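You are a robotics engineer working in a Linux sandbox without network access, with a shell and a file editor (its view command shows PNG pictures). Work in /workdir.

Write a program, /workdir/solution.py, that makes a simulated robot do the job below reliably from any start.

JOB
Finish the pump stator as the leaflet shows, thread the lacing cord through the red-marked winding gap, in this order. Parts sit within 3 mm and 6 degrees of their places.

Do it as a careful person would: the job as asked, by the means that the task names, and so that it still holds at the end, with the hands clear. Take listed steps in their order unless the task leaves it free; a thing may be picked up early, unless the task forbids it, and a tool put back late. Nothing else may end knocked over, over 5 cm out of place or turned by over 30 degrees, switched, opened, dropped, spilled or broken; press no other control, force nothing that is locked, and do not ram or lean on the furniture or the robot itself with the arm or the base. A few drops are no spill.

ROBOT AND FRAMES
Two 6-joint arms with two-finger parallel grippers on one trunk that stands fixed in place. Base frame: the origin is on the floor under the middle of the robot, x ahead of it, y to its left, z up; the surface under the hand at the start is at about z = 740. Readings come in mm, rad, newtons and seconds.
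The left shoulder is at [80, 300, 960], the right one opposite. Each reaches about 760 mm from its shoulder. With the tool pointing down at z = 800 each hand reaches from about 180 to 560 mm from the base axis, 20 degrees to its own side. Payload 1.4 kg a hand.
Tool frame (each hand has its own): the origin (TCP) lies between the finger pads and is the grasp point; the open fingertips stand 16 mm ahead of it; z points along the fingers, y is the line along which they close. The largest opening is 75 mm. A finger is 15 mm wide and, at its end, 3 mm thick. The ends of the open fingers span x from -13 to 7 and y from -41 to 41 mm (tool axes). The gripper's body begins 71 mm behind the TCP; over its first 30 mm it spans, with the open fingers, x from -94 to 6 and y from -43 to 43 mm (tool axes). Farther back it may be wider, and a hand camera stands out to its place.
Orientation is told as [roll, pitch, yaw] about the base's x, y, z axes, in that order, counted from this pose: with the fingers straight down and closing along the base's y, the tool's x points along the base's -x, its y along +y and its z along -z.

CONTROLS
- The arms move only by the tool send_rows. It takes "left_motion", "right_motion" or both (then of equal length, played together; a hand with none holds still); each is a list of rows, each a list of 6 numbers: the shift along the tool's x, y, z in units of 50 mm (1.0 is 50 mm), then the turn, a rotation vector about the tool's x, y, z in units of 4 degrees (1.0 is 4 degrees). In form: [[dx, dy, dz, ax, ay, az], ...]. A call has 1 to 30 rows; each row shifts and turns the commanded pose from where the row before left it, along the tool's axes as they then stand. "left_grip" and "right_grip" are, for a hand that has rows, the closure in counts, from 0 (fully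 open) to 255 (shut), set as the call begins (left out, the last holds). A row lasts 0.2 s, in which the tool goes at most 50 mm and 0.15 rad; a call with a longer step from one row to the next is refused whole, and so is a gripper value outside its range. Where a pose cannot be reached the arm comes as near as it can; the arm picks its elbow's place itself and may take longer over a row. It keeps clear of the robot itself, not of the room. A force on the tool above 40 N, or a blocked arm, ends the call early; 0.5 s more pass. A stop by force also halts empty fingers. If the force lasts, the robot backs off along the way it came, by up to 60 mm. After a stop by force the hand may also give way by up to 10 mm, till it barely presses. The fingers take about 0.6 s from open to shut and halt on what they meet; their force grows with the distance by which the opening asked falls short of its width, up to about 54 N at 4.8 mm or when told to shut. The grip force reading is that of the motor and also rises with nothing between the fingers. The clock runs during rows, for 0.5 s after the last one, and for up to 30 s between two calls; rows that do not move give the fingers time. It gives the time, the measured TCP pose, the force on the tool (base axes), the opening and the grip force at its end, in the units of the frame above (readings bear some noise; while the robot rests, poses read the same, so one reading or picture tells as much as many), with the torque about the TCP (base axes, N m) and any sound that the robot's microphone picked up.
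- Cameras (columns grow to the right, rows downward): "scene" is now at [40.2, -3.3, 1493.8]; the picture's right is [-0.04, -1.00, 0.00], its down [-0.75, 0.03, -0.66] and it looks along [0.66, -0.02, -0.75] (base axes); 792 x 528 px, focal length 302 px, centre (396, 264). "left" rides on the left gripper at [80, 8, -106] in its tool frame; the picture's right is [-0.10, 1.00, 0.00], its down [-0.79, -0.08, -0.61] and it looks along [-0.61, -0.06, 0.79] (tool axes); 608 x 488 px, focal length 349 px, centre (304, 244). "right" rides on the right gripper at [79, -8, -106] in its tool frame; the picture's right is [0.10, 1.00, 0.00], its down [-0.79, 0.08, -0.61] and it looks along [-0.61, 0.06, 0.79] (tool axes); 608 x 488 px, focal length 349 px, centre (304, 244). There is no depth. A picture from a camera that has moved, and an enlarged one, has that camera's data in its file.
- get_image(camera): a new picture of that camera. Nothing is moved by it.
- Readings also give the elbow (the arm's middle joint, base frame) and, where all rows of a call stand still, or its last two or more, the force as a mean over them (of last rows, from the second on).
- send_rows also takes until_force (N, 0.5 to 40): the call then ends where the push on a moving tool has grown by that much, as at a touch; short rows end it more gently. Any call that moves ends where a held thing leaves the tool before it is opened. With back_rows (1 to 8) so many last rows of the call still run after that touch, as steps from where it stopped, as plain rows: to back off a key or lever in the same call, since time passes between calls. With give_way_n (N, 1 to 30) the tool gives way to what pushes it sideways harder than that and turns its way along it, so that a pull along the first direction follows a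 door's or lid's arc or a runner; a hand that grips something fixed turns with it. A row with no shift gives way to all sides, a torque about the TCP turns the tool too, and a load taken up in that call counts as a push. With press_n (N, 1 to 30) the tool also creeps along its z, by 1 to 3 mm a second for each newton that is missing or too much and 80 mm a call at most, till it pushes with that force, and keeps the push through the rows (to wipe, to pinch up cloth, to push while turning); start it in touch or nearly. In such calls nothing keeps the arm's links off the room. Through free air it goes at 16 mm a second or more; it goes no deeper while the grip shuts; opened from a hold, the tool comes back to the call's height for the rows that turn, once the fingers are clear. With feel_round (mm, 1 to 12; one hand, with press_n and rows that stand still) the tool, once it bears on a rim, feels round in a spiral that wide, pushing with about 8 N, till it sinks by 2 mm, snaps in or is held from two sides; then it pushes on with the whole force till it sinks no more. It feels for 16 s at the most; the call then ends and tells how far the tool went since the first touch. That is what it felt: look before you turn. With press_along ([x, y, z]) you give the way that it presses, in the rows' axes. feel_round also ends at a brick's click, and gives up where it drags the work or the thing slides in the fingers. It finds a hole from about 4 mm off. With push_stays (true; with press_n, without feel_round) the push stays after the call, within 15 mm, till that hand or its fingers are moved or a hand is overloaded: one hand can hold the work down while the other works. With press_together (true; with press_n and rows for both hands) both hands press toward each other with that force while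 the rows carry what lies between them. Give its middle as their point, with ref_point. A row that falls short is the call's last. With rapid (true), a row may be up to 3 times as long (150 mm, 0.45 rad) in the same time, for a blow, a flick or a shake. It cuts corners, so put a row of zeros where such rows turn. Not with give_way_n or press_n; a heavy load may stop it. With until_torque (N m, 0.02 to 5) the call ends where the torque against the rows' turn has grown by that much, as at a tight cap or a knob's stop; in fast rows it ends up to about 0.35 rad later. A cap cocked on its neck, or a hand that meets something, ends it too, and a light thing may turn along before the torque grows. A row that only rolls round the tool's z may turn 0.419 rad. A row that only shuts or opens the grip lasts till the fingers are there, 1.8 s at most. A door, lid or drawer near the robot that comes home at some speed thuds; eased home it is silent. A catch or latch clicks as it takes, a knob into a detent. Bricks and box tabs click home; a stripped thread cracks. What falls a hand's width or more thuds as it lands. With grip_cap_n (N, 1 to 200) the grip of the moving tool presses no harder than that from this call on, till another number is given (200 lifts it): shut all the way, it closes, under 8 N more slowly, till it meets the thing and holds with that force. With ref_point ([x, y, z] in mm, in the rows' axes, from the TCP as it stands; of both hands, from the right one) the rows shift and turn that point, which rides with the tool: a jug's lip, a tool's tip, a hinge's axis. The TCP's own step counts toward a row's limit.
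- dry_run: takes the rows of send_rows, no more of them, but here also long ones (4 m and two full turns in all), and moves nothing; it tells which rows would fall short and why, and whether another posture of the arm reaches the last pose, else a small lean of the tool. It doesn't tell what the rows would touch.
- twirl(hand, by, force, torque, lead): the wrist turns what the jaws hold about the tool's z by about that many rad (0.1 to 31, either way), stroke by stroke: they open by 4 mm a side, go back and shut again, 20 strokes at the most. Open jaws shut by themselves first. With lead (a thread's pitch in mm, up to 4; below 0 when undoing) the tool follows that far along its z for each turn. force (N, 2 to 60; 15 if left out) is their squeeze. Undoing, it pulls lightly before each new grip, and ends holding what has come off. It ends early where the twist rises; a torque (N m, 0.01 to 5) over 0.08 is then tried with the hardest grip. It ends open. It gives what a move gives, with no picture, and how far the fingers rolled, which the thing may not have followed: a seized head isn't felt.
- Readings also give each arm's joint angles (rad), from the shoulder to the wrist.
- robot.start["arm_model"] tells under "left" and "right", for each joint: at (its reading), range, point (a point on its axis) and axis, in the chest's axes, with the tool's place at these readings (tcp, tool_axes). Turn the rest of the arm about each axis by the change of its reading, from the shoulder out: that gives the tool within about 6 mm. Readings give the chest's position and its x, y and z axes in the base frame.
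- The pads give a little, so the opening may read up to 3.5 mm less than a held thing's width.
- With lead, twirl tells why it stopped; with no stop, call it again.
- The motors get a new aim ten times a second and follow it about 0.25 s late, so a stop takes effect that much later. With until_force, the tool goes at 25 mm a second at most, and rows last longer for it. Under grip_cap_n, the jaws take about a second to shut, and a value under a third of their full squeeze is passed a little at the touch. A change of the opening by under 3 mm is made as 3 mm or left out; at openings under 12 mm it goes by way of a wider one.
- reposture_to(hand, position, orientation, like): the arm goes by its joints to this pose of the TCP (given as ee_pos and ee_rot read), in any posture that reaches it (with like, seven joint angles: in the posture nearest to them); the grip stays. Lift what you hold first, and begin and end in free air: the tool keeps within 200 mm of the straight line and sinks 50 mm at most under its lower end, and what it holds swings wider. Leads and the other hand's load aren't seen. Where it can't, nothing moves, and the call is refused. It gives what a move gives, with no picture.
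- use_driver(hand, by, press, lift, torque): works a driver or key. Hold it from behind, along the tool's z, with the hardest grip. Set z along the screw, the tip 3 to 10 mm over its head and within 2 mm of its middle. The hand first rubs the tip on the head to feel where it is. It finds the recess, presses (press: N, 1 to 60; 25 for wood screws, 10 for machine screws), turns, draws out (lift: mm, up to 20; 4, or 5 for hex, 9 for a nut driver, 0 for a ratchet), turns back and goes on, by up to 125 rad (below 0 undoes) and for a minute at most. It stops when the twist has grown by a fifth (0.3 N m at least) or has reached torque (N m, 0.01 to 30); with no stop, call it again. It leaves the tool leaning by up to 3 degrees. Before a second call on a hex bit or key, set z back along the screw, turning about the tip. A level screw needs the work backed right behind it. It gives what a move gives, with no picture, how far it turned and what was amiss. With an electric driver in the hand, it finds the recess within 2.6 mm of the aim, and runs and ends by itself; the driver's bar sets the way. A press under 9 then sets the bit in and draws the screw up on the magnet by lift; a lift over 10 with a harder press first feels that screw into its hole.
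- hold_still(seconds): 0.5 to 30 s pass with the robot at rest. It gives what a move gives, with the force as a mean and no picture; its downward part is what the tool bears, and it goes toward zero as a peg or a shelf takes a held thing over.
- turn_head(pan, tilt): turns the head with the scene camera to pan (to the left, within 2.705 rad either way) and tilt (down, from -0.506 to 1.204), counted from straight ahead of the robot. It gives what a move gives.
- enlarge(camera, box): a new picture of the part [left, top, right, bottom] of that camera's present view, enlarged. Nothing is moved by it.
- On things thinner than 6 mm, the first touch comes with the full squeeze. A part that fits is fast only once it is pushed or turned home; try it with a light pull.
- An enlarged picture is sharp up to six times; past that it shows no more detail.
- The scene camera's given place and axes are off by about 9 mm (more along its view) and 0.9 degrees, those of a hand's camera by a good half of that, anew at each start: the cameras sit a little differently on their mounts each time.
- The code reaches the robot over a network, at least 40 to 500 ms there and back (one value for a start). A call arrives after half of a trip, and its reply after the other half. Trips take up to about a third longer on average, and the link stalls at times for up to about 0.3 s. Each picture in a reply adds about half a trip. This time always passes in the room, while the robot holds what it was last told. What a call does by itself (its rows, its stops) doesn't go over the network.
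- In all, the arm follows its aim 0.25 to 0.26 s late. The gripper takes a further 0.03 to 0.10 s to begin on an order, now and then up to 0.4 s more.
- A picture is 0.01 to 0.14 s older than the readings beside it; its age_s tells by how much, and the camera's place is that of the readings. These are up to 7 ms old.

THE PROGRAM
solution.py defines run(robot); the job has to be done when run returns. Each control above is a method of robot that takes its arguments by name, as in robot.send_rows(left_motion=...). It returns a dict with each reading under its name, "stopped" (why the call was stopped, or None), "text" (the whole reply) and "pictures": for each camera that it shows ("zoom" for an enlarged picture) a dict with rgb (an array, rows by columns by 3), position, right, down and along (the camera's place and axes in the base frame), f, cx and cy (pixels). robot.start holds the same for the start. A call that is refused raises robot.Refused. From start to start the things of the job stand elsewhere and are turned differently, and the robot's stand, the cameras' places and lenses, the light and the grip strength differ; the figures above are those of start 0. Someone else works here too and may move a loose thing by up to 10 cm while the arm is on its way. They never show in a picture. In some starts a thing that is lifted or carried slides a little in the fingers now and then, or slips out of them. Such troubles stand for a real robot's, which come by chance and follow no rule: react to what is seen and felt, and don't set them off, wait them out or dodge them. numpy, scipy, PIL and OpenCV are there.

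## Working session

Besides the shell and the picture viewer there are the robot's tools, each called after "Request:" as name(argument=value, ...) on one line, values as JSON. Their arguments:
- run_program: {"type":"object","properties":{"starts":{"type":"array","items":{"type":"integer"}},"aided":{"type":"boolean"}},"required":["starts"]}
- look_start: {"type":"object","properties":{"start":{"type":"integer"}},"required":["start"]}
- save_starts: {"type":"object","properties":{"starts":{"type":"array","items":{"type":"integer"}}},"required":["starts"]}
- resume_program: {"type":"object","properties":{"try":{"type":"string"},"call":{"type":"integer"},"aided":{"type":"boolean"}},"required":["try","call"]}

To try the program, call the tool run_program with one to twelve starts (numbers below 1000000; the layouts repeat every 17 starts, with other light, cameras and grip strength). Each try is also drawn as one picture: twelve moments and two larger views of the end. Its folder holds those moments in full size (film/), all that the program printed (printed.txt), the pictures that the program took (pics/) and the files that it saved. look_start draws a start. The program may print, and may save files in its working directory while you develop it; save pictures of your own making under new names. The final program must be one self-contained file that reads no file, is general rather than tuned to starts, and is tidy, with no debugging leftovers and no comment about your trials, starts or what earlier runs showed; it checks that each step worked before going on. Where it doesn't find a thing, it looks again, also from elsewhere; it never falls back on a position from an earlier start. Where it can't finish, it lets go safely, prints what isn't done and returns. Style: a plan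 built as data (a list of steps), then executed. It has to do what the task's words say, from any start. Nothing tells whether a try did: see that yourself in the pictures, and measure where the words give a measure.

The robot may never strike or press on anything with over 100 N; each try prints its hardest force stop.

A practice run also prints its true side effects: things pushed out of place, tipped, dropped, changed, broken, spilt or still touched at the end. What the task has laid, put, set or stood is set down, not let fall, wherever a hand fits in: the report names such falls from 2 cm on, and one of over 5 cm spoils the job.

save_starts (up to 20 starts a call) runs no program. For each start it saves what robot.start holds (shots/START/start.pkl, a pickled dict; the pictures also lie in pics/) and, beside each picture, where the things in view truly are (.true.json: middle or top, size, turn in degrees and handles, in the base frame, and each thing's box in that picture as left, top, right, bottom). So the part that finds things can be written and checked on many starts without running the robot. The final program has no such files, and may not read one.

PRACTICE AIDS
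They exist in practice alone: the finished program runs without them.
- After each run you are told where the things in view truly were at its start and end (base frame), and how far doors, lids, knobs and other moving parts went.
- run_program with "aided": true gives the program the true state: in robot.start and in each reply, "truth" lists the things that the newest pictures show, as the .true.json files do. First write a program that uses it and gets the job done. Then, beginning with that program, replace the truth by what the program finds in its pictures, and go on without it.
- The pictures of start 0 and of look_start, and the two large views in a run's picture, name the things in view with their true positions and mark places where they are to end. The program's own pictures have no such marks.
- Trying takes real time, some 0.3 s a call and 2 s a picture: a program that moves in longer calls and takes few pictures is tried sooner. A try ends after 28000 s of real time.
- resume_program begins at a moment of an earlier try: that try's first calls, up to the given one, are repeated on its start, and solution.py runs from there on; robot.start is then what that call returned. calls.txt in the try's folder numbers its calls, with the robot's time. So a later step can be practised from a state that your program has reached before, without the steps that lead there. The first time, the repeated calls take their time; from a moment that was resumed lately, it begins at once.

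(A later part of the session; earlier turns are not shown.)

Request:
run_program(starts=[136,137,138,139,142,143,146,147,151,152,154,156], aided=true)

```text
start 136: the program ran to its end; ended at 1461 s after 855 calls; force stops 0; side effects: none; picture: runs/030_start136/film.png
truly, at the start (base frame, mm): slot wedge middle [546.0, 365.0, 779.0], turned -90.0 degrees; slot wedge middle [546.0, 329.0, 779.0], turned -90.0 degrees; slot wedge middle [546.0, 293.0, 779.0], turned -90.0 degrees; slot wedge middle [546.0, 257.0, 779.0], turned -90.0 degrees; slot wedge middle [546.0, 221.0, 779.0], turned -90.0 degrees; slot wedge middle [546.0, 185.0, 779.0], turned -90.0 degrees; phase separator middle [525.0, -200.0, 766.0], turned -90.0 degrees; phase separator middle [525.0, -248.0, 766.0], turned -90.0 degrees; phase separator middle [525.0, -296.0, 766.0], turned -90.0 degrees; red lead sleeve middle [525.0, -382.0, 782.0], turned -90.0 degrees; yellow lead sleeve middle [525.0, -419.0, 782.0], turned -90.0 degrees; blue lead sleeve middle [525.0, -345.0, 782.0], turned -90.0 degrees; lacing cord middle [500.0, -54.0, 772.0]; red-marked winding gap top [554.0, 4.0, 843.0], turned -45.0 degrees; yellow patch lead middle [500.0, 549.0, 743.0]; blue patch lead middle [600.0, 549.0, 743.0]
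truly, at the end (base frame, mm): slot wedge middle [639.0, 36.0, 813.0], turned -101.0 degrees; slot wedge middle [632.0, 70.0, 813.0], turned -56.0 degrees; slot wedge middle [620.0, 8.0, 813.0], turned -147.0 degrees; slot wedge middle [639.0, 53.0, 813.0], turned -79.0 degrees; slot wedge middle [632.0, 20.0, 813.0], turned -124.0 degrees; slot wedge middle [620.0, 82.0, 813.0], turned -34.0 degrees; phase separator middle [649.0, 67.0, 867.0], turned -68.0 degrees; phase separator middle [650.0, 22.0, 867.0], turned -113.0 degrees; phase separator middle [617.0, -10.0, 868.0], turned -158.0 degrees; red lead sleeve middle [620.0, 105.0, 896.0], turned -79.0 degrees; yellow lead sleeve middle [595.0, 111.0, 896.0], turned -54.0 degrees; blue lead sleeve middle [570.0, 105.0, 896.0], turned -54.0 degrees; lacing cord middle [524.0, 25.0, 823.0]; red-marked winding gap top [554.0, 4.0, 843.0], turned -45.0 degrees; yellow patch lead middle [500.0, 549.0, 743.0]; yellow plug middle [474.0, 660.0, 746.0], turned 0.0 degrees

start 137: the program ran to its end; ended at 1498 s after 697 calls; force stops 0; side effects: none; picture: runs/030_start137/film.png
truly, at the start (base frame, mm): slot wedge middle [496.0, 365.0, 779.0], turned -90.0 degrees; slot wedge middle [496.0, 329.0, 779.0], turned -90.0 degrees; slot wedge middle [496.0, 293.0, 779.0], turned -90.0 degrees; slot wedge middle [496.0, 257.0, 779.0], turned -90.0 degrees; slot wedge middle [496.0, 221.0, 779.0], turned -90.0 degrees; slot wedge middle [496.0, 185.0, 779.0], turned -90.0 degrees; phase separator middle [475.0, -200.0, 766.0], turned -90.0 degrees; phase separator middle [475.0, -248.0, 766.0], turned -90.0 degrees; phase separator middle [475.0, -296.0, 766.0], turned -90.0 degrees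; red lead sleeve middle [475.0, -382.0, 782.0], turned -90.0 degrees; yellow lead sleeve middle [475.0, -419.0, 782.0], turned -90.0 degrees; blue lead sleeve middle [475.0, -345.0, 782.0], turned -90.0 degrees; lacing cord middle [454.0, -55.0, 772.0]; red-marked winding gap top [504.0, 4.0, 843.0], turned -45.0 degrees; lacing bodkin middle [488.0, -113.0, 746.0], turned -91.0 degrees; yellow patch lead middle [450.0, 549.0, 743.0]
truly, at the end (base frame, mm): slot wedge middle [589.0, 36.0, 813.0], turned -101.0 degrees; slot wedge middle [583.0, 70.0, 813.0], turned -57.0 degrees; slot wedge middle [570.0, 8.0, 813.0], turned -146.0 degrees; slot wedge middle [589.0, 54.0, 813.0], turned -79.0 degrees; slot wedge middle [582.0, 20.0, 813.0], turned -122.0 degrees; slot wedge middle [570.0, 82.0, 813.0], turned -33.0 degrees; phase separator middle [601.0, 67.0, 868.0], turned -68.0 degrees; phase separator middle [600.0, 22.0, 868.0], turned -113.0 degrees; phase separator middle [568.0, -10.0, 868.0], turned -155.0 degrees; red lead sleeve middle [571.0, 106.0, 896.0], turned -69.0 degrees; yellow lead sleeve middle [545.0, 111.0, 895.0], turned -29.0 degrees; blue lead sleeve middle [520.0, 105.0, 896.0], turned -39.0 degrees; lacing cord middle [471.0, 27.0, 823.0]; red-marked winding gap top [504.0, 4.0, 843.0], turned -45.0 degrees; yellow patch lead middle [450.0, 549.0, 743.0]; yellow plug middle [424.0, 660.0, 746.0], turned 0.0 degrees

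start 138: the program ran to its end; ended at 1204 s after 734 calls; force stops 0; side effects: none; picture: runs/030_start138/film.png
truly, at the start (base frame, mm): slot wedge middle [496.0, 315.0, 779.0], turned -90.0 degrees; slot wedge middle [496.0, 279.0, 779.0], turned -90.0 degrees; slot wedge middle [496.0, 243.0, 779.0], turned -90.0 degrees; slot wedge middle [496.0, 207.0, 779.0], turned -90.0 degrees; slot wedge middle [496.0, 171.0, 779.0], turned -90.0 degrees; slot wedge middle [496.0, 135.0, 779.0], turned -90.0 degrees; phase separator middle [475.0, -250.0, 766.0], turned -90.0 degrees; phase separator middle [475.0, -298.0, 766.0], turned -90.0 degrees; phase separator middle [475.0, -346.0, 766.0], turned -90.0 degrees; red lead sleeve middle [475.0, -432.0, 782.0], turned -90.0 degrees; yellow lead sleeve middle [475.0, -469.0, 782.0], turned -90.0 degrees; blue lead sleeve middle [475.0, -395.0, 782.0], turned -90.0 degrees; lacing cord middle [453.0, -103.0, 772.0]; red-marked winding gap top [504.0, -46.0, 843.0], turned -45.0 degrees; lacing bodkin middle [481.0, -153.0, 755.0], turned -86.0 degrees; yellow patch lead middle [450.0, 499.0, 743.0]
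truly, at the end (base frame, mm): slot wedge middle [570.0, -42.0, 813.0], turned -147.0 degrees; slot wedge middle [589.0, -13.0, 813.0], turned -101.0 degrees; slot wedge middle [582.0, -30.0, 813.0], turned -120.0 degrees; slot wedge middle [589.0, 4.0, 813.0], turned -79.0 degrees; slot wedge middle [582.0, 20.0, 813.0], turned -58.0 degrees; slot wedge middle [570.0, 32.0, 813.0], turned -34.0 degrees; phase separator middle [599.0, 18.0, 867.0], turned -67.0 degrees; phase separator middle [600.0, -27.0, 867.0], turned -113.0 degrees; phase separator middle [567.0, -60.0, 868.0], turned -158.0 degrees; red lead sleeve middle [571.0, 56.0, 896.0], turned 38.0 degrees; yellow lead sleeve middle [545.0, 61.0, 896.0], turned -30.0 degrees; blue lead sleeve middle [520.0, 56.0, 896.0], turned 25.0 degrees; lacing cord middle [473.0, -18.0, 823.0]; red-marked winding gap top [504.0, -46.0, 843.0], turned -45.0 degrees; yellow patch lead middle [450.0, 499.0, 743.0]; yellow plug middle [424.0, 610.0, 746.0], turned 0.0 degrees

start 139: the program ran to its end; ended at 525 s after 279 calls; force stops 0; side effects: ws wedge4 is still touched; picture: runs/030_start139/film.png
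truly, at the start (base frame, mm): slot wedge middle [546.0, 315.0, 779.0], turned -90.0 degrees; slot wedge middle [546.0, 279.0, 779.0], turned -90.0 degrees; slot wedge middle [546.0, 243.0, 779.0], turned -90.0 degrees; slot wedge middle [546.0, 207.0, 779.0], turned -90.0 degrees; slot wedge middle [546.0, 171.0, 779.0], turned -90.0 degrees; slot wedge middle [546.0, 135.0, 779.0], turned -90.0 degrees; phase separator middle [525.0, -250.0, 766.0], turned -90.0 degrees; phase separator middle [525.0, -298.0, 766.0], turned -90.0 degrees; phase separator middle [525.0, -346.0, 766.0], turned -90.0 degrees; red lead sleeve middle [525.0, -432.0, 782.0], turned -90.0 degrees; yellow lead sleeve middle [525.0, -469.0, 782.0], turned -90.0 degrees; blue lead sleeve middle [525.0, -395.0, 782.0], turned -90.0 degrees; lacing cord middle [503.0, -104.0, 772.0]; red-marked winding gap top [554.0, -46.0, 843.0], turned -45.0 degrees; yellow patch lead middle [500.0, 499.0, 743.0]; blue patch lead middle [600.0, 499.0, 743.0]
truly, at the end (base frame, mm): slot wedge middle [632.0, 20.0, 813.0], turned -57.0 degrees; slot wedge middle [639.0, 4.0, 813.0], turned -75.0 degrees; slot wedge middle [632.0, -30.0, 813.0], turned -124.0 degrees; slot wedge middle [639.0, -13.0, 813.0], turned -100.0 degrees; slot wedge middle [619.0, -42.0, 845.0], turned -146.0 degrees; slot wedge middle [620.0, 32.0, 813.0], turned -32.0 degrees; phase separator middle [525.0, -250.0, 766.0], turned -90.0 degrees; phase separator middle [525.0, -298.0, 766.0], turned -90.0 degrees; phase separator middle [525.0, -346.0, 766.0], turned -90.0 degrees; red lead sleeve middle [525.0, -432.0, 782.0], turned -90.0 degrees; yellow lead sleeve middle [525.0, -469.0, 782.0], turned -90.0 degrees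; blue lead sleeve middle [525.0, -395.0, 782.0], turned -90.0 degrees; lacing cord middle [503.0, -103.0, 772.0]; red-marked winding gap top [554.0, -46.0, 843.0], turned -45.0 degrees; lacing bodkin middle [539.0, -152.0, 746.0], turned -94.0 degrees; pump stator leaflet middle [849.0, 106.0, 873.0], turned -77.0 degrees
exception

start 142: the program ran to its end; ended at 1463 s after 835 calls; force stops 0; side effects: none; picture: runs/030_start142/film.png
truly, at the start (base frame, mm): slot wedge middle [496.0, 415.0, 779.0], turned -90.0 degrees; slot wedge middle [496.0, 379.0, 779.0], turned -90.0 degrees; slot wedge middle [496.0, 343.0, 779.0], turned -90.0 degrees; slot wedge middle [496.0, 307.0, 779.0], turned -90.0 degrees; slot wedge middle [496.0, 271.0, 779.0], turned -90.0 degrees; slot wedge middle [496.0, 235.0, 779.0], turned -90.0 degrees; phase separator middle [475.0, -150.0, 766.0], turned -90.0 degrees; phase separator middle [475.0, -198.0, 766.0], turned -90.0 degrees; phase separator middle [475.0, -246.0, 766.0], turned -90.0 degrees; red lead sleeve middle [475.0, -332.0, 782.0], turned -90.0 degrees; yellow lead sleeve middle [475.0, -369.0, 782.0], turned -90.0 degrees; blue lead sleeve middle [475.0, -295.0, 782.0], turned -90.0 degrees; lacing cord middle [451.0, -5.0, 772.0]; red-marked winding gap top [504.0, 54.0, 843.0], turned -45.0 degrees; yellow patch lead middle [450.0, 599.0, 743.0]; yellow plug middle [424.0, 710.0, 746.0], turned 0.0 degrees
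truly, at the end (base frame, mm): slot wedge middle [589.0, 86.0, 813.0], turned -101.0 degrees; slot wedge middle [570.0, 133.0, 813.0], turned -34.0 degrees; slot wedge middle [570.0, 58.0, 813.0], turned -146.0 degrees; slot wedge middle [583.0, 120.0, 813.0], turned -57.0 degrees; slot wedge middle [582.0, 70.0, 813.0], turned -123.0 degrees; slot wedge middle [589.0, 103.0, 813.0], turned -79.0 degrees; phase separator middle [601.0, 118.0, 868.0], turned -68.0 degrees; phase separator middle [600.0, 72.0, 867.0], turned -113.0 degrees; phase separator middle [568.0, 41.0, 868.0], turned -157.0 degrees; red lead sleeve middle [571.0, 157.0, 896.0], turned -79.0 degrees; yellow lead sleeve middle [545.0, 161.0, 896.0], turned 42.0 degrees; blue lead sleeve middle [520.0, 155.0, 896.0], turned -63.0 degrees; lacing cord middle [473.0, 76.0, 823.0]; red-marked winding gap top [504.0, 54.0, 843.0], turned -45.0 degrees; yellow patch lead middle [450.0, 599.0, 743.0]; yellow plug middle [424.0, 710.0, 746.0], turned 0.0 degrees

start 143: the program ran to its end; ended at 1453 s after 723 calls; force stops 0; side effects: none; picture: runs/030_start143/film.png
truly, at the start (base frame, mm): slot wedge middle [446.0, 465.0, 779.0], turned -90.0 degrees; slot wedge middle [446.0, 429.0, 779.0], turned -90.0 degrees; slot wedge middle [446.0, 393.0, 779.0], turned -90.0 degrees; slot wedge middle [446.0, 357.0, 779.0], turned -90.0 degrees; slot wedge middle [446.0, 321.0, 779.0], turned -90.0 degrees; slot wedge middle [446.0, 285.0, 779.0], turned -90.0 degrees; phase separator middle [425.0, -100.0, 766.0], turned -90.0 degrees; phase separator middle [425.0, -148.0, 766.0], turned -90.0 degrees; phase separator middle [425.0, -196.0, 766.0], turned -90.0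 degrees; red lead sleeve middle [425.0, -282.0, 782.0], turned -90.0 degrees; yellow lead sleeve middle [425.0, -319.0, 782.0], turned -90.0 degrees; blue lead sleeve middle [425.0, -245.0, 782.0], turned -90.0 degrees; lacing cord middle [400.0, 45.0, 773.0]; red-marked winding gap top [454.0, 104.0, 843.0], turned -45.0 degrees; lacing bodkin middle [419.0, -19.0, 755.0], turned -89.0 degrees; pump stator leaflet middle [764.0, 241.0, 873.0], turned -82.0 degrees
truly, at the end (base frame, mm): slot wedge middle [532.0, 170.0, 813.0], turned -56.0 degrees; slot wedge middle [520.0, 182.0, 813.0], turned -34.0 degrees; slot wedge middle [539.0, 154.0, 813.0], turned -78.0 degrees; slot wedge middle [539.0, 136.0, 813.0], turned -99.0 degrees; slot wedge middle [520.0, 108.0, 813.0], turned -146.0 degrees; slot wedge middle [532.0, 120.0, 813.0], turned -124.0 degrees; phase separator middle [550.0, 168.0, 868.0], turned -68.0 degrees; phase separator middle [550.0, 123.0, 867.0], turned -113.0 degrees; phase separator middle [518.0, 90.0, 868.0], turned -156.0 degrees; red lead sleeve middle [521.0, 206.0, 896.0], turned 17.0 degrees; yellow lead sleeve middle [495.0, 212.0, 896.0], turned -74.0 degrees; blue lead sleeve middle [470.0, 206.0, 896.0], turned -34.0 degrees; lacing cord middle [418.0, 128.0, 822.0]; red-marked winding gap top [454.0, 104.0, 843.0], turned -45.0 degrees; yellow patch lead middle [400.0, 649.0, 743.0]; lacing bodkin middle [385.0, 214.0, 741.0], turned -134.0 degrees

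start 146: the program ran to its end; ended at 1244 s after 740 calls; force stops 0; side effects: none; picture: runs/030_start146/film.png
truly, at the start (base frame, mm): slot wedge middle [496.0, 265.0, 779.0], turned -90.0 degrees; slot wedge middle [496.0, 229.0, 779.0], turned -90.0 degrees; slot wedge middle [496.0, 193.0, 779.0], turned -90.0 degrees; slot wedge middle [496.0, 157.0, 779.0], turned -90.0 degrees; slot wedge middle [496.0, 121.0, 779.0], turned -90.0 degrees; slot wedge middle [496.0, 85.0, 779.0], turned -90.0 degrees; phase separator middle [475.0, -300.0, 766.0], turned -90.0 degrees; phase separator middle [475.0, -348.0, 766.0], turned -90.0 degrees; phase separator middle [475.0, -396.0, 766.0], turned -90.0 degrees; red lead sleeve middle [475.0, -482.0, 782.0], turned -90.0 degrees; yellow lead sleeve middle [475.0, -519.0, 782.0], turned -90.0 degrees; blue lead sleeve middle [475.0, -445.0, 782.0], turned -90.0 degrees; lacing cord middle [451.0, -154.0, 772.0]; red-marked winding gap top [504.0, -96.0, 843.0], turned -45.0 degrees; lacing bodkin middle [475.0, -207.0, 755.0], turned -91.0 degrees; yellow patch lead middle [450.0, 449.0, 743.0]
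truly, at the end (base frame, mm): slot wedge middle [570.0, -92.0, 813.0], turned -147.0 degrees; slot wedge middle [589.0, -64.0, 813.0], turned -101.0 degrees; slot wedge middle [582.0, -80.0, 813.0], turned -122.0 degrees; slot wedge middle [589.0, -46.0, 813.0], turned -78.0 degrees; slot wedge middle [582.0, -30.0, 813.0], turned -56.0 degrees; slot wedge middle [570.0, -18.0, 813.0], turned -35.0 degrees; phase separator middle [600.0, -34.0, 867.0], turned -68.0 degrees; phase separator middle [600.0, -77.0, 868.0], turned -114.0 degrees; phase separator middle [568.0, -109.0, 868.0], turned -158.0 degrees; red lead sleeve middle [570.0, 6.0, 896.0], turned 37.0 degrees; yellow lead sleeve middle [546.0, 11.0, 895.0], turned -29.0 degrees; blue lead sleeve middle [520.0, 7.0, 896.0], turned 9.0 degrees; lacing cord middle [473.0, -67.0, 823.0]; red-marked winding gap top [504.0, -96.0, 843.0], turned -45.0 degrees; yellow patch lead middle [450.0, 449.0, 743.0]; yellow plug middle [424.0, 560.0, 746.0], turned 0.0 degrees

start 147: the program ran to its end; ended at 1528 s after 746 calls; force stops 0; side effects: none; picture: runs/030_start147/film.png
truly, at the start (base frame, mm): slot wedge middle [546.0, 265.0, 779.0], turned -90.0 degrees; slot wedge middle [546.0, 229.0, 779.0], turned -90.0 degrees; slot wedge middle [546.0, 193.0, 779.0], turned -90.0 degrees; slot wedge middle [546.0, 157.0, 779.0], turned -90.0 degrees; slot wedge middle [546.0, 121.0, 779.0], turned -90.0 degrees; slot wedge middle [546.0, 85.0, 779.0], turned -90.0 degrees; phase separator middle [525.0, -300.0, 766.0], turned -90.0 degrees; phase separator middle [525.0, -348.0, 766.0], turned -90.0 degrees; phase separator middle [525.0, -396.0, 766.0], turned -90.0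 degrees; red lead sleeve middle [525.0, -482.0, 782.0], turned -90.0 degrees; yellow lead sleeve middle [525.0, -519.0, 782.0], turned -90.0 degrees; blue lead sleeve middle [525.0, -445.0, 782.0], turned -90.0 degrees; lacing cord middle [502.0, -154.0, 772.0]; red-marked winding gap top [554.0, -96.0, 843.0], turned -45.0 degrees; yellow patch lead middle [500.0, 449.0, 743.0]; blue patch lead middle [600.0, 449.0, 743.0]
truly, at the end (base frame, mm): slot wedge middle [632.0, -80.0, 813.0], turned -124.0 degrees; slot wedge middle [639.0, -64.0, 813.0], turned -100.0 degrees; slot wedge middle [620.0, -92.0, 813.0], turned -146.0 degrees; slot wedge middle [639.0, -47.0, 813.0], turned -79.0 degrees; slot wedge middle [632.0, -30.0, 813.0], turned -56.0 degrees; slot wedge middle [620.0, -18.0, 813.0], turned -33.0 degrees; phase separator middle [651.0, -34.0, 868.0], turned -68.0 degrees; phase separator middle [650.0, -79.0, 867.0], turned -113.0 degrees; phase separator middle [618.0, -109.0, 868.0], turned -158.0 degrees; red lead sleeve middle [621.0, 6.0, 896.0], turned -26.0 degrees; yellow lead sleeve middle [596.0, 10.0, 896.0], turned -30.0 degrees; blue lead sleeve middle [571.0, 6.0, 896.0], turned 38.0 degrees; lacing cord middle [523.0, -67.0, 824.0]; red-marked winding gap top [554.0, -96.0, 843.0], turned -45.0 degrees; yellow plug middle [474.0, 560.0, 746.0], turned 0.0 degrees; yellow patch lead middle [500.0, 449.0, 743.0]

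start 151: the program ran to its end; ended at 1268 s after 743 calls; force stops 0; side effects: none; picture: runs/030_start151/film.png
truly, at the start (base frame, mm): slot wedge middle [496.0, 365.0, 779.0], turned -90.0 degrees; slot wedge middle [496.0, 329.0, 779.0], turned -90.0 degrees; slot wedge middle [496.0, 293.0, 779.0], turned -90.0 degrees; slot wedge middle [496.0, 257.0, 779.0], turned -90.0 degrees; slot wedge middle [496.0, 221.0, 779.0], turned -90.0 degrees; slot wedge middle [496.0, 185.0, 779.0], turned -90.0 degrees; phase separator middle [475.0, -200.0, 766.0], turned -90.0 degrees; phase separator middle [475.0, -248.0, 766.0], turned -90.0 degrees; phase separator middle [475.0, -296.0, 766.0], turned -90.0 degrees; red lead sleeve middle [475.0, -382.0, 782.0], turned -90.0 degrees; yellow lead sleeve middle [475.0, -419.0, 782.0], turned -90.0 degrees; blue lead sleeve middle [475.0, -345.0, 782.0], turned -90.0 degrees; lacing cord middle [451.0, -55.0, 773.0]; red-marked winding gap top [504.0, 4.0, 843.0], turned -45.0 degrees; yellow patch lead middle [450.0, 549.0, 743.0]; blue patch lead middle [550.0, 549.0, 743.0]
truly, at the end (base frame, mm): slot wedge middle [589.0, 37.0, 813.0], turned -102.0 degrees; slot wedge middle [589.0, 53.0, 813.0], turned -79.0 degrees; slot wedge middle [570.0, 8.0, 813.0], turned -147.0 degrees; slot wedge middle [582.0, 20.0, 813.0], turned -122.0 degrees; slot wedge middle [582.0, 70.0, 813.0], turned -56.0 degrees; slot wedge middle [570.0, 82.0, 813.0], turned -31.0 degrees; phase separator middle [601.0, 67.0, 868.0], turned -67.0 degrees; phase separator middle [600.0, 23.0, 868.0], turned -112.0 degrees; phase separator middle [567.0, -10.0, 868.0], turned -157.0 degrees; red lead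 sleeve middle [570.0, 106.0, 896.0], turned -24.0 degrees; yellow lead sleeve middle [545.0, 111.0, 896.0], turned -30.0 degrees; blue lead sleeve middle [520.0, 106.0, 896.0], turned -52.0 degrees; lacing cord middle [473.0, 33.0, 823.0]; red-marked winding gap top [504.0, 4.0, 843.0], turned -45.0 degrees; yellow patch lead middle [450.0, 549.0, 743.0]; yellow plug middle [424.0, 660.0, 746.0], turned 0.0 degrees

start 152: the program ran to its end; ended at 1574 s after 861 calls; force stops 0; side effects: none; picture: runs/030_start152/film.png
truly, at the start (base frame, mm): slot wedge middle [446.0, 465.0, 779.0], turned -90.0 degrees; slot wedge middle [446.0, 429.0, 779.0], turned -90.0 degrees; slot wedge middle [446.0, 393.0, 779.0], turned -90.0 degrees; slot wedge middle [446.0, 357.0, 779.0], turned -90.0 degrees; slot wedge middle [446.0, 321.0, 779.0], turned -90.0 degrees; slot wedge middle [446.0, 285.0, 779.0], turned -90.0 degrees; phase separator middle [425.0, -100.0, 766.0], turned -90.0 degrees; phase separator middle [425.0, -148.0, 766.0], turned -90.0 degrees; phase separator middle [425.0, -196.0, 766.0], turned -90.0 degrees; red lead sleeve middle [425.0, -282.0, 782.0], turned -90.0 degrees; yellow lead sleeve middle [425.0, -319.0, 782.0], turned -90.0 degrees; blue lead sleeve middle [425.0, -245.0, 782.0], turned -90.0 degrees; lacing cord middle [406.0, 47.0, 772.0]; red-marked winding gap top [454.0, 104.0, 843.0], turned -45.0 degrees; lacing bodkin middle [443.0, -6.0, 742.0], turned -90.0 degrees; blue patch lead middle [500.0, 649.0, 743.0]
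truly, at the end (base frame, mm): slot wedge middle [533.0, 170.0, 813.0], turned -56.0 degrees; slot wedge middle [520.0, 182.0, 813.0], turned -31.0 degrees; slot wedge middle [539.0, 154.0, 813.0], turned -78.0 degrees; slot wedge middle [539.0, 136.0, 813.0], turned -100.0 degrees; slot wedge middle [532.0, 120.0, 813.0], turned -125.0 degrees; slot wedge middle [520.0, 108.0, 813.0], turned -147.0 degrees; phase separator middle [618.0, -280.0, 742.0], turned -12.0 degrees; phase separator middle [550.0, 168.0, 868.0], turned -67.0 degrees; phase separator middle [550.0, 122.0, 867.0], turned -113.0 degrees; red lead sleeve middle [520.0, 205.0, 896.0], turned 10.0 degrees; yellow lead sleeve middle [496.0, 211.0, 896.0], turned 33.0 degrees; blue lead sleeve middle [470.0, 206.0, 896.0], turned -11.0 degrees; lacing cord middle [416.0, 130.0, 823.0]; red-marked winding gap top [454.0, 104.0, 843.0], turned -45.0 degrees; yellow patch lead middle [400.0, 649.0, 743.0]; lacing bodkin middle [384.0, 216.0, 742.0], turned -134.0 degrees
gave up phase separator at -67.5 degrees no grip takes it there

start 154: the program ran to its end; ended at 1388 s after 720 calls; force stops 0; side effects: none; picture: runs/030_start154/film.png
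truly, at the start (base frame, mm): slot wedge middle [496.0, 365.0, 779.0], turned -90.0 degrees; slot wedge middle [496.0, 329.0, 779.0], turned -90.0 degrees; slot wedge middle [496.0, 293.0, 779.0], turned -90.0 degrees; slot wedge middle [496.0, 257.0, 779.0], turned -90.0 degrees; slot wedge middle [496.0, 221.0, 779.0], turned -90.0 degrees; slot wedge middle [496.0, 185.0, 779.0], turned -90.0 degrees; phase separator middle [475.0, -200.0, 766.0], turned -90.0 degrees; phase separator middle [475.0, -248.0, 766.0], turned -90.0 degrees; phase separator middle [475.0, -296.0, 766.0], turned -90.0 degrees; red lead sleeve middle [475.0, -382.0, 782.0], turned -90.0 degrees; yellow lead sleeve middle [475.0, -419.0, 782.0], turned -90.0 degrees; blue lead sleeve middle [475.0, -345.0, 782.0], turned -90.0 degrees; lacing cord middle [454.0, -55.0, 772.0]; red-marked winding gap top [504.0, 4.0, 843.0], turned -45.0 degrees; lacing bodkin middle [488.0, -113.0, 746.0], turned -91.0 degrees; yellow patch lead middle [450.0, 549.0, 743.0]
truly, at the end (base frame, mm): slot wedge middle [589.0, 53.0, 813.0], turned -79.0 degrees; slot wedge middle [589.0, 36.0, 813.0], turned -101.0 degrees; slot wedge middle [582.0, 20.0, 813.0], turned -124.0 degrees; slot wedge middle [570.0, 8.0, 813.0], turned -146.0 degrees; slot wedge middle [582.0, 70.0, 813.0], turned -55.0 degrees; slot wedge middle [570.0, 82.0, 813.0], turned -35.0 degrees; phase separator middle [600.0, 67.0, 867.0], turned -68.0 degrees; phase separator middle [600.0, 23.0, 868.0], turned -113.0 degrees; phase separator middle [567.0, -10.0, 868.0], turned -158.0 degrees; red lead sleeve middle [571.0, 106.0, 896.0], turned -71.0 degrees; yellow lead sleeve middle [545.0, 110.0, 896.0], turned 41.0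 degrees; blue lead sleeve middle [521.0, 106.0, 896.0], turned 20.0 degrees; lacing cord middle [469.0, 35.0, 823.0]; red-marked winding gap top [504.0, 4.0, 843.0], turned -45.0 degrees; yellow patch lead middle [450.0, 549.0, 743.0]; yellow plug middle [424.0, 660.0, 746.0], turned 0.0 degrees

start 156: the program ran to its end; ended at 1914 s after 954 calls; force stops 0; side effects: none; picture: runs/030_start156/film.png
truly, at the start (base frame, mm): slot wedge middle [546.0, 315.0, 779.0], turned -90.0 degrees; slot wedge middle [546.0, 279.0, 779.0], turned -90.0 degrees; slot wedge middle [546.0, 243.0, 779.0], turned -90.0 degrees; slot wedge middle [546.0, 207.0, 779.0], turned -90.0 degrees; slot wedge middle [546.0, 171.0, 779.0], turned -90.0 degrees; slot wedge middle [546.0, 135.0, 779.0], turned -90.0 degrees; phase separator middle [525.0, -250.0, 766.0], turned -90.0 degrees; phase separator middle [525.0, -298.0, 766.0], turned -90.0 degrees; phase separator middle [525.0, -346.0, 766.0], turned -90.0 degrees; red lead sleeve middle [525.0, -432.0, 782.0], turned -90.0 degrees; yellow lead sleeve middle [525.0, -469.0, 782.0], turned -90.0 degrees; blue lead sleeve middle [525.0, -395.0, 782.0], turned -90.0 degrees; lacing cord middle [503.0, -104.0, 772.0]; red-marked winding gap top [554.0, -46.0, 843.0], turned -45.0 degrees; yellow patch lead middle [500.0, 499.0, 743.0]; blue patch lead middle [600.0, 499.0, 743.0]
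truly, at the end (base frame, mm): slot wedge middle [639.0, 4.0, 813.0], turned -79.0 degrees; slot wedge middle [632.0, 20.0, 813.0], turned -59.0 degrees; slot wedge middle [620.0, -42.0, 813.0], turned -146.0 degrees; slot wedge middle [639.0, -14.0, 813.0], turned -105.0 degrees; slot wedge middle [632.0, -30.0, 813.0], turned -125.0 degrees; slot wedge middle [620.0, 32.0, 813.0], turned -35.0 degrees; phase separator middle [650.0, 16.0, 868.0], turned -69.0 degrees; phase separator middle [619.0, -59.0, 868.0], turned -157.0 degrees; phase separator middle [649.0, -28.0, 868.0], turned -112.0 degrees; red lead sleeve middle [621.0, 57.0, 896.0], turned -29.0 degrees; yellow lead sleeve middle [595.0, 60.0, 896.0], turned -57.0 degrees; blue lead sleeve middle [570.0, 56.0, 896.0], turned 19.0 degrees; lacing cord middle [516.0, -64.0, 789.0]; red-marked winding gap top [554.0, -46.0, 843.0], turned -45.0 degrees; yellow patch lead middle [486.0, 498.0, 743.0]; yellow plug middle [468.0, 605.0, 746.0], turned -10.0 degrees
gave up drawing the bodkin out of the gap the lacing bodkin is not where it should be
```

```bash
cd /workdir/dev; tail -45 /workdir/runs/030_start139/log.txt | cut -c1-220
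```

```text
  830 c279 t525 Traceback (most recent call last):
  File "/workdir/dev/drive.py", line 20, in run
    trouble=job.attempt(step)
  File "/workdir/dev/job.py", line 65, in attempt
    return step.action(self, *step.arguments)
           ~~~~~~~~~~~^^^^^^^^^^^^^^^^^^^^^^^
  File "/workdir/dev/work.py", line 240, in fit
    self.place(seat)
    ~~~~~~~~~~^^^^^^
  File "/workdir/dev/work.py", line 229, in place
    elif self.insert(chain, seat):
         ~~~~~~~~~~~^^^^^^^^^^^^^
  File "/workdir/dev/work.py", line 114, in insert
    if self.enter(arm, seat, chain):
       ~~~~~~~~~~^^^^^^^^^^^^^^^^^^
  File "/workdir/dev/work.py", line 91, in enter
    self.measure(arm, seat)
    ~~~~~~~~~~~~^^^^^^^^^^^
  File "/workdir/dev/work.py", line 40, in measure
    placed = self.sight_stator(own, 4 if arm.trimmed else 16)
  File "/workdir/dev/eyes.py", line 52, in sight_stator
    fit = locate(self.stator, [self.screen(view, self.stator)], HERE, doubt, tries)
  File "/workdir/dev/vision.py", line 277, in locate
    return best_fit(shape, views, guesses, 2.5 * np.sqrt(np.diag(covariance)[:3].max()), T, doubt, keep)
  File "/workdir/dev/vision.py", line 263, in best_fit
    slid = sorted((slide(shape, view, guess, reach, blur) for guess in guesses), key=lambda s: -s[0])
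  File "/workdir/dev/vision.py", line 263, in <genexpr>
    slid = sorted((slide(shape, view, guess, reach, blur) for guess in guesses), key=lambda s: -s[0])
                   ~~~~~^^^^^^^^^^^^^^^^^^^^^^^^^^^^^^^^^
  File "/workdir/dev/vision.py", line 239, in slide
    edges = seen_edges(shape, T, view)
  File "/workdir/dev/vision.py", line 192, in seen_edges
    return edges[view.shows(apply(T, edges[:, :3]))]
                 ~~~~~~~~~~^^^^^^^^^^^^^^^^^^^^^^^^
  File "/workdir/dev/vision.py", line 54, in shows
    shown[shown] = ~hidden(points[shown], self.T[:3, 3], screen)
                    ~~~~~~^^^^^^^^^^^^^^^^^^^^^^^^^^^^^^^^^^^^^^
  File "/workdir/dev/vision.py", line 66, in hidden
    return (solid(spots.reshape(-1, 3)).reshape(spots.shape[:2]) & (steps < span[:, None] - 20)).any(1)
            ~~~~~^^^^^^^^^^^^^^^^^^^^^^
  File "/workdir/dev/eyes.py", line 34, in solid
    if np.linalg.norm(apply(T, middle) - points[0]) < 200:
                                         ~~~~~~^^^
IndexError: index 0 is out of bounds for axis 0 with size 0
 
```

```bash
cd /workdir/dev; for s in 136 137 138 139 142 143 146 147 151 152 154 156; do echo "== $s"; grep -E "TROUBLE|SLID|GAVE" /workdir/runs/030_start$s/log.txt | cut -c1-150; done
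```

```text
== 136
== 137
== 138
== 139
== 142
  306 c70 t186 SLID 
== 143
 1474 c437 t886 SLID 
== 146
== 147
== 151
 1249 c427 t727 SLID 
== 152
  722 c257 t442 TROUBLE the left arm was stopped: stopped in row 14 (left hand): the held thing left the tool; the commanded pose is now the measured 
  847 c308 t520 TROUBLE the phase separator is not where it should be Traceback (most recent call last):
 1386 c471 t816 TROUBLE no grip takes it there Traceback (most recent call last):
 1400 c472 t816 TROUBLE no grip takes it there Traceback (most recent call last):
 1419 c473 t816 TROUBLE no grip takes it there Traceback (most recent call last):
 1433 c474 t816 TROUBLE no grip takes it there Traceback (most recent call last):
 1448 c475 t816 TROUBLE no grip takes it there Traceback (most recent call last):
 1463 c476 t816 TROUBLE no grip takes it there Traceback (most recent call last):
 1463 c476 t816 GAVE UP phase separator at -67.5 degrees no grip takes it there 
== 154
== 156
 1858 c569 t1006 SLID 
 2758 c794 t1444 TROUBLE the lacing bodkin is not where it should be Traceback (most recent call last):
 2948 c850 t1595 TROUBLE the lacing bodkin is not where it should be Traceback (most recent call last):
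 3083 c878 t1686 TROUBLE the lacing bodkin is not where it should be Traceback (most recent call last):
 3195 c901 t1765 TROUBLE the lacing bodkin is not where it should be Traceback (most recent call last):
 3363 c942 t1878 TROUBLE the fingers missed the lacing bodkin Traceback (most recent call last):
 3397 c951 t1905 TROUBLE the lacing bodkin is not where it should be Traceback (most recent call last):
 3397 c951 t1905 GAVE UP drawing the bodkin out of the gap the lacing bodkin is not where it should be 
```

```bash
cd /workdir/dev; cat eyes.py; sed -n 20,75p vision.py
```

```text
from bench import *

# ---------------------------------------------------------------- looking


class Eyes(Bench):
    AREA = np.array([(-125, 0, BENCH), (235, 560, 50)])

    def photo(self, arm, point, span):
        """A picture that covers span mm round the point, from an arm's camera or (None) the head's."""
        T, (f, size) = (arm.camera, arm.lens) if arm else (self.head, self.head_lens)
        local = apply(inv(T), point)
        half = size / 2 / np.clip(size[1] * local[2] / (span * f), 1, 6)
        middle = np.clip(size / 2 + f * local[:2] / max(local[2], 1), half, size - half)
        box = [float(value) for value in (*(middle - half), *(middle + half))]
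        view = View(self.robot.enlarge(camera=arm.name if arm else "scene", box=box)["pictures"]["zoom"], T)
        view.arm = arm
        return view

    def screen(self, view, target):
        """Tell the view what may stand in front of the target."""
        view.screens = [self.solid_for(view.arm, view.T, target)]
        return view

    def solid_for(self, watcher, camera, target, other=None):
        """What may hide the target from an arm's camera, with the other arm as it stands or in the posture given."""
        def solid(points):
            inside = np.zeros(len(points), bool)
            if target is not self.stator:
                near = (np.abs(points) < 96).all(1)
                inside[near] = self.stator.solid(points[near]) | (self.stator.lead_distance(points[near]) < 0.7)
            boxes = [(part.T, part.middle, part.half + 1.5) for part in self.parts if part is not target and not part.lost]
            for T, middle, half in boxes + [(HERE, *box) for box in self.boxes]:
                if np.linalg.norm(apply(T, middle) - points[0]) < 200:
                    inside |= (np.abs(apply(inv(T), points) - middle) < half).all(1)
            for arm in self.arms:
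                if arm is watcher:
                    local = apply(arm.mount @ inv(camera), points)
                    near = (np.abs(local - (-40, 0, -35)) < (55, 65, 56)).all(1)
                    inside[near] |= arm.gripper.distance(local[near], arm.opening) < 0.8
                else:
                    inside |= arm.distance(points, arm.joints if other is None else other, arm.opening) < 2.5
            return inside
        return solid

    def sight_stator(self, view, tries=1):
        """Set a hand camera's picture right by the stator in it, and learn from that. Gives the fit's covariance."""
        arm = view.arm
        doubt = np.diag(spread(1.5, 0.3) ** 2)
        if not arm.trimmed:
            doubt = 3 * doubt + 2 * self.calibration.doubt(arm, np.zeros(3))
        fit = locate(self.stator, [self.screen(view, self.stator)], HERE, doubt, tries)
        log("stator", arm.name, fit.share, fit.count, twist_to(HERE, fit.T), view=view, items=[(self.stator, fit.T)])
        if fit.count < 20 or fit.share < np.interp(fit.count, (20, 60, 120), (0.8, 0.5, 0.4)):
            return None
        seen = inv(view.T) @ fit.T
        if not arm.trimmed and fit.count > 60:
            self.calibration.learn(arm, seen, fit.covariance)
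        arm.trim(inv(arm.camera @ seen))
        view.T = arm.camera
        return fit.covariance

    def vantages(self, arm, point, elevations, distances, count=8000):
        """Camera poses and their joint angles, drawn at random, that show the point clear of the arm's own fingers."""
        def draw(*spans):
            return self.chance.uniform(*np.transpose(spans), (count, len(spans)))

        looks = Rotation.from_euler("ZYZ", draw((-180, 180), np.add(elevations, 90), (-180, 180)), degrees=True)
        cameras = np.tile(HERE, (count, 1, 1))
        cameras[:, :3, :3] = (looks * Rotation.from_euler("XY", draw((-22, -17), (-22, 22)), degrees=True)).as_matrix()
        cameras[:, :3, 3] = point - looks.apply(Z) * draw(distances)
        cameras = cameras[arm.spare(cameras @ inv(arm.mount)) > 12]
        return cameras, arm.joints_for(cameras @ inv(arm.mount))

    def shown(self, arm, camera, points, target, other=None):
        """The share of the points that this arm's camera would see from there."""
        local = apply(inv(camera), points)
        framed = (np.abs(local[:, :2]) < local[:, 2:] * arm.lens[1] / arm.lens[0] / 2.2).all(1)
        return (framed & ~hidden(points, camera[:3, 3], self.solid_for(arm, camera, target, other))).mean()

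    @staticmethod
    def nearness(arm):
        return lambda sights, postures: np.abs(postures - arm.joints).max(1)

    def vantage(self, arm, points, target, cost, elevations, distances, others=(), stay=False):
        """A cheap posture that shows the points and keeps clear of the other arm in these postures, from farther off if need be."""
        cameras, postures = self.vantages(arm, points.mean(0), elevations, distances)
        if stay and np.linalg.norm(points.mean(0) - arm.camera[:3, 3]) < distances[1] + 30:
            cameras, postures = np.r_[[arm.camera], cameras], np.r_[[arm.told + arm.offsets], postures]
        options = []
        for k in np.argsort(cost(unit(points.mean(0) - cameras[:, :3, 3]), postures))[:1500]:
            if all(self.elbow_room(arm, postures[k], other) > 35 for other in others) and self.clearance(arm, postures[k], 25) > 18:
                options.append((self.shown(arm, cameras[k], points, target, *others[:1]) - len(options) / 200, k))
                if options[-1][0] > 0.85 or len(options) > 40:
                    break
        if not options and distances[1] < 350:
            return self.vantage(arm, points, target, cost, elevations, (distances[1], distances[1] + 150), others, stay)
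        if not options:
            log("no vantage", arm.name)
            raise Unreachable(f"the {arm.name} camera has no place to look from")
        log("vantage", arm.name, max(options)[0], len(options), cameras[max(options)[1]][:3, 3] - points.mean(0))
        return postures[max(options)[1]]

    def find_mount(self, arm):
        """Find where the camera sits on its hand from the open fingers in its picture."""
        R = arm.mount[:3, :3]
        doubt = np.diag(spread(1, 0.5) ** 2)
        doubt[:3, :3] = R @ np.diag([5.0, 5.0, 9.0]) ** 2 @ R.T
        view = self.photo(arm, apply(arm.tool, (0, 0, -5)), 125)
        view.T = arm.mount
        fit = locate(Fingers(arm.opening), [view], HERE, doubt, 24, 5)
        log("mount", arm.name, fit.share, twist_to(HERE, fit.T), view=view, items=[(Fingers(arm.opening), fit.T)])
        if fit.share > 0.75:
            self.calibration.set_mount(arm, inv(fit.T) @ arm.mount, fit.covariance)
        return fit.share > 0.75

    def find_stator(self):
        """Find the copper ring in the head's picture, then the whole stator in an enlarged one."""
        picture = self.robot.get_image(camera="scene")["pictures"]["scene"]
        view = View(picture)
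        self.head, self.head_lens = view.told, (view.f, view.size)
        grid = np.stack(np.meshgrid(np.arange(300, 800, 4.0), np.arange(-450, 450, 4.0), 740 - BENCH + 25), -1)[:, :, 0]
        radius = 4 * np.hypot(*np.meshgrid(np.arange(-25, 26), np.arange(-25, 26)))
        ring, beside = np.abs(radius - 60) < 9, (radius < 35) | (np.abs(radius - 89) < 9)
        copper = sample(view.shades, view.project(grid)[0]) @ np.float32(COPPER)
        score = cv2.filter2D(copper, -1, ring / ring.sum() - beside / beside.sum())
        peaks = np.argwhere(score == cv2.dilate(score, np.ones((25, 25), np.uint8)))
        for peak in sorted(map(tuple, peaks), key=lambda peak: -score[peak])[:2]:
            view = self.photo(None, grid[peak], 240)
            for yaw in (0, 0, 7, -7, 15, -15):
                guess = shift(grid[peak] - Z * 25) @ turn(Z, yaw)
                fit = locate(self.stator, [view], guess, np.r_[9, 9, 9, np.radians([1, 1, 2])], 20)
                log("scene", fit.share, fit.count, fit.T[:3, 3], view=view, items=[(self.stator, fit.T)])
                if fit.share > 0.55:
                    self.head = inv(fit.T) @ view.told
                    middle = view.at_height(view.project(fit.T[:3, 3])[0], 740 - BENCH)
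                    self.calibration.move_base(inv(shift(middle) @ turn(Z, np.degrees(rotvec(fit.T[:3, :3])[2]) / 2)))
                    return True
        return False

    def calibrate(self, arm, sightings=4):
        """Look at the stator from several unlike postures to learn the arm's errors."""
        options = [joints for joints in self.vantages(arm, Z * 15, (38, 65), (210, 300))[1]
                   if arm.linkage.tool(joints)[2, 3] > 135][:60]
        visited, good = [], 0
        for _ in range(sightings + 4):
            usable = [joints for joints in options if self.clearance(arm, joints) > 25]
            if visited:
                joints = max(usable, key=lambda joints: min(np.linalg.norm(joints - old) for old in visited))
            else:
                joints = min(usable, key=lambda joints: np.abs(joints[4:]).sum())
            visited.append(joints)
            self.travel(arm, joints, 0)
            good += self.sight_stator(self.photo(arm, Z * 15, 190 if good else 260), 30 if good < 3 else 10) is not None
            if good == sightings:
                return
        raise Trouble(f"the {arm.name} camera could not find the stator")

    def search(self, kind, view, poses, floor, keep):
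        """Rated fits of this kind of part, posed like one of these but anywhere on the bench; nothing shows under floor."""
        shape, slopes, guesses = kind(HERE), slopes_of(view, kind.CUE), []
        view.screens = [lambda points: points[:, 2] < floor]
        for T, column in itertools.product(poses, np.linspace(0.1, 0.9, 5)):
            centre = apply(T, shape.middle)
            middle = view.at_height(view.size * (column, 0.5), centre[2])
            here = shift(middle - centre) @ T
            edges = moved(here, shape.edges(apply(inv(here), view.T[:3, 3])))
            edges = edges[(edges[:, 2] > floor - 0.5) & (edges[:, 9:] == kind.CUE).all(1)]
            guesses += [(score, middle + way, shift(way) @ here) for score, way in scan(view, slopes, edges, middle, 4)
                        if score > 0.2 and (np.abs(middle + way - self.AREA[0]) < self.AREA[1]).all()]
        centres = np.reshape([centre for _, centre, _ in guesses], (-1, 3))
        behind = hidden(centres, view.T[:3, 3], lambda points: (np.hypot(points[:, 0], points[:, 1]) < 80) & (points[:, 2] < 35))
        rated = []
        for score, centre, T in sorted(itertools.compress(guesses, ~behind), key=lambda guess: -guess[0]):
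            if len(rated) < keep and sum(np.linalg.norm(apply(fit.T, shape.middle) - centre) < 15 for _, fit in rated) < 4:
                fit = refine(shape, [view], T, np.r_[6, 6, 1.2, np.radians([1.5, 1.5, 5])], (5, 4, 3, 2))
                rated.append((score * fit.share, fit))
        return sorted(rated, key=lambda sighting: -sighting[0])

    def overviews(self, *rounds):
        """Pictures of places on the bench; each round of places is shown by the head's camera and then by the hands'."""
        for places in rounds:
            points = [np.r_[place, BENCH + 15] for place in places]
            for arm in self.arms:
                if not arm.held:
                    self.park(arm)
            yield from (self.photo(None, point, 240) for point in points)
            for point in points:
                arm = min(self.arms, key=lambda arm: np.linalg.norm(arm.linkage.root[:3, 3] - point))
                with contextlib.suppress(Unreachable):
                    self.travel(arm, self.vantage(arm, point[None], None, self.nearness(arm), (55, 85), (280, 360)))
                    yield self.photo(arm, point, 240)

    def survey(self, wanted):
        """Find the parts that stand in their racks; wanted tells how many there are of each kind."""
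        sightings, self.parts = {kind: [] for kind in wanted}, []
        places = [(x, y) for x in (-60, -230, 60) for y in (235, -230, -430, 430, 0)]
        for number, view in enumerate(self.overviews(places)):
            found, strictness = [], 1 if number < len(places) else 0.7
            for kind, count in wanted.items():
                sightings[kind] += self.search(kind, view, [shift(0, 0, BENCH + kind.FOOT)], BENCH + kind.RACK, 24)
                log(kind.NAME, [(round(m, 2), fit.T[:3, 3].round()) for m, fit in sorted(sightings[kind], key=lambda s: -s[0])][:8])
                count += len(found)
                for merit, fit in sorted(sightings[kind], key=lambda sighting: -sighting[0]):
                    place = fit.T[:2, 3]
                    free = all(np.hypot(*(place - part.T[:2, 3])) > 20 for part in found)
                    if free and len(found) < count and merit > kind.SURE * strictness:
                        found.append(kind(fit.T, racked=True))
            if len(found) == sum(wanted.values()):
                break
        else:
            raise Trouble("not all parts are to be seen")
        self.parts = found
        self.racks = {family: [(np.r_[part.T[:2, 3], BENCH + part.RACK / 2], np.array([25, 28, part.RACK / 2]))
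                               for part in found if isinstance(part, family)] for family in (Wedge, Separator, Sleeve)}
        first = max((middle * (1, 1, 0) for middle, _ in self.racks[Separator]), key=lambda place: place[1])
        self.racks[Separator] += [(first + middle + Z * BENCH, np.array(half)) for middle, half in Separator.RACK_END]

    def sightings(self, part):
        """Poses in which a part may be lying, each with the camera that saw it, searching outward from where it was."""
        place = part.centre[:2]
        grid = sorted(itertools.product((-240, -90, 60), range(-400, 401, 200)), key=lambda each: np.linalg.norm(each - place))
        poses = [shift(Z * (BENCH + 6)) @ turn(Z, yaw) @ part.lying(roll) for yaw in range(0, 180, 6) for roll in part.ROLLS]
        tried = [other.centre for other in self.standing([part])]
        for view in self.overviews([place], grid[:6], grid[6:]):
            fits = self.search(type(part), view, poses, BENCH, 16)
            log("lying", part.NAME, [(round(m, 2), round(f.merit, 2), apply(f.T, part.middle).round(), f.T[:3, 2].round(2)) for m, f in fits[:4]],
                view=view, items=[(part, fit.T) for _, fit in fits[:1]])
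            for rating, fit in fits:
                centre = apply(fit.T, part.middle)
                if rating > 0.2 and all(np.linalg.norm(centre - other) > 22 for other in tried):
                    tried.append(centre)
                    yield fit.T, view.T
class View:
    """A picture with its camera's pose (x right, y down, z along)."""

    def __init__(self, picture, T=None):
        self.rgb = np.asarray(picture["rgb"])
        self.plain = self.rgb.astype(np.float32)
        self.shades = shades(self.plain)
        self.f, self.centre = picture["f"], np.array([picture["cx"], picture["cy"]]) - 0.5
        axes = np.column_stack([picture[k] for k in ("right", "down", "along")])
        self.told = pose(Rotation.from_matrix(axes).as_matrix(), picture["position"])
        self.T = self.told if T is None else T
        self.size = np.array(self.rgb.shape[1::-1])
        self.screens, self.blurred = [], {}

    def project(self, points):
        local = apply(inv(self.T), points)
        depth = np.maximum(local[..., 2], 1.0)
        return self.centre + self.f * local[..., :2] / depth[..., None], depth

    def ray(self, pixel):
        xy = (np.asarray(pixel, float) - self.centre) / self.f
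        return unit(np.concatenate([xy, np.ones_like(xy[..., :1])], -1) @ self.T[:3, :3].T)

    def at_height(self, pixel, z):
        ray, eye = self.ray(pixel), self.T[:3, 3]
        return eye + ray * ((z - eye[2]) / ray[..., 2])[..., None]

    def frames(self, points, border=4):
        pixels, depth = self.project(points)
        return ((pixels > border) & (pixels < self.size - 1 - border)).all(-1) & (depth > 20)

    def shows(self, points):
        shown = self.frames(points)
        for screen in self.screens:
            shown[shown] = ~hidden(points[shown], self.T[:3, 3], screen)
        return shown


def hidden(points, eye, solid):
    """Which of the points have something solid on the way to the eye."""
    if not len(points):
        return np.zeros(0, bool)
    span = np.linalg.norm(eye - points, axis=1)
    steps = np.r_[np.arange(2, 20, 1.5), np.arange(20, 150, 3.0), np.arange(150, 420, 9.0)]
    steps = steps[steps < span.max() - 20]
    spots = points[:, None] + unit(eye - points)[:, None] * steps[:, None]
    return (solid(spots.reshape(-1, 3)).reshape(spots.shape[:2]) & (steps < span[:, None] - 20)).any(1)


def sample(image, pixels):
    flat = pixels.reshape(-1, pixels.shape[-2], 2).astype(np.float32)
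    values = cv2.remap(image, flat, None, cv2.INTER_LINEAR, borderMode=cv2.BORDER_REPLICATE)
    return values.reshape(pixels.shape[:-1] + image.shape[2:])


def edge(a, b, outward, cue, step=1.5):
```

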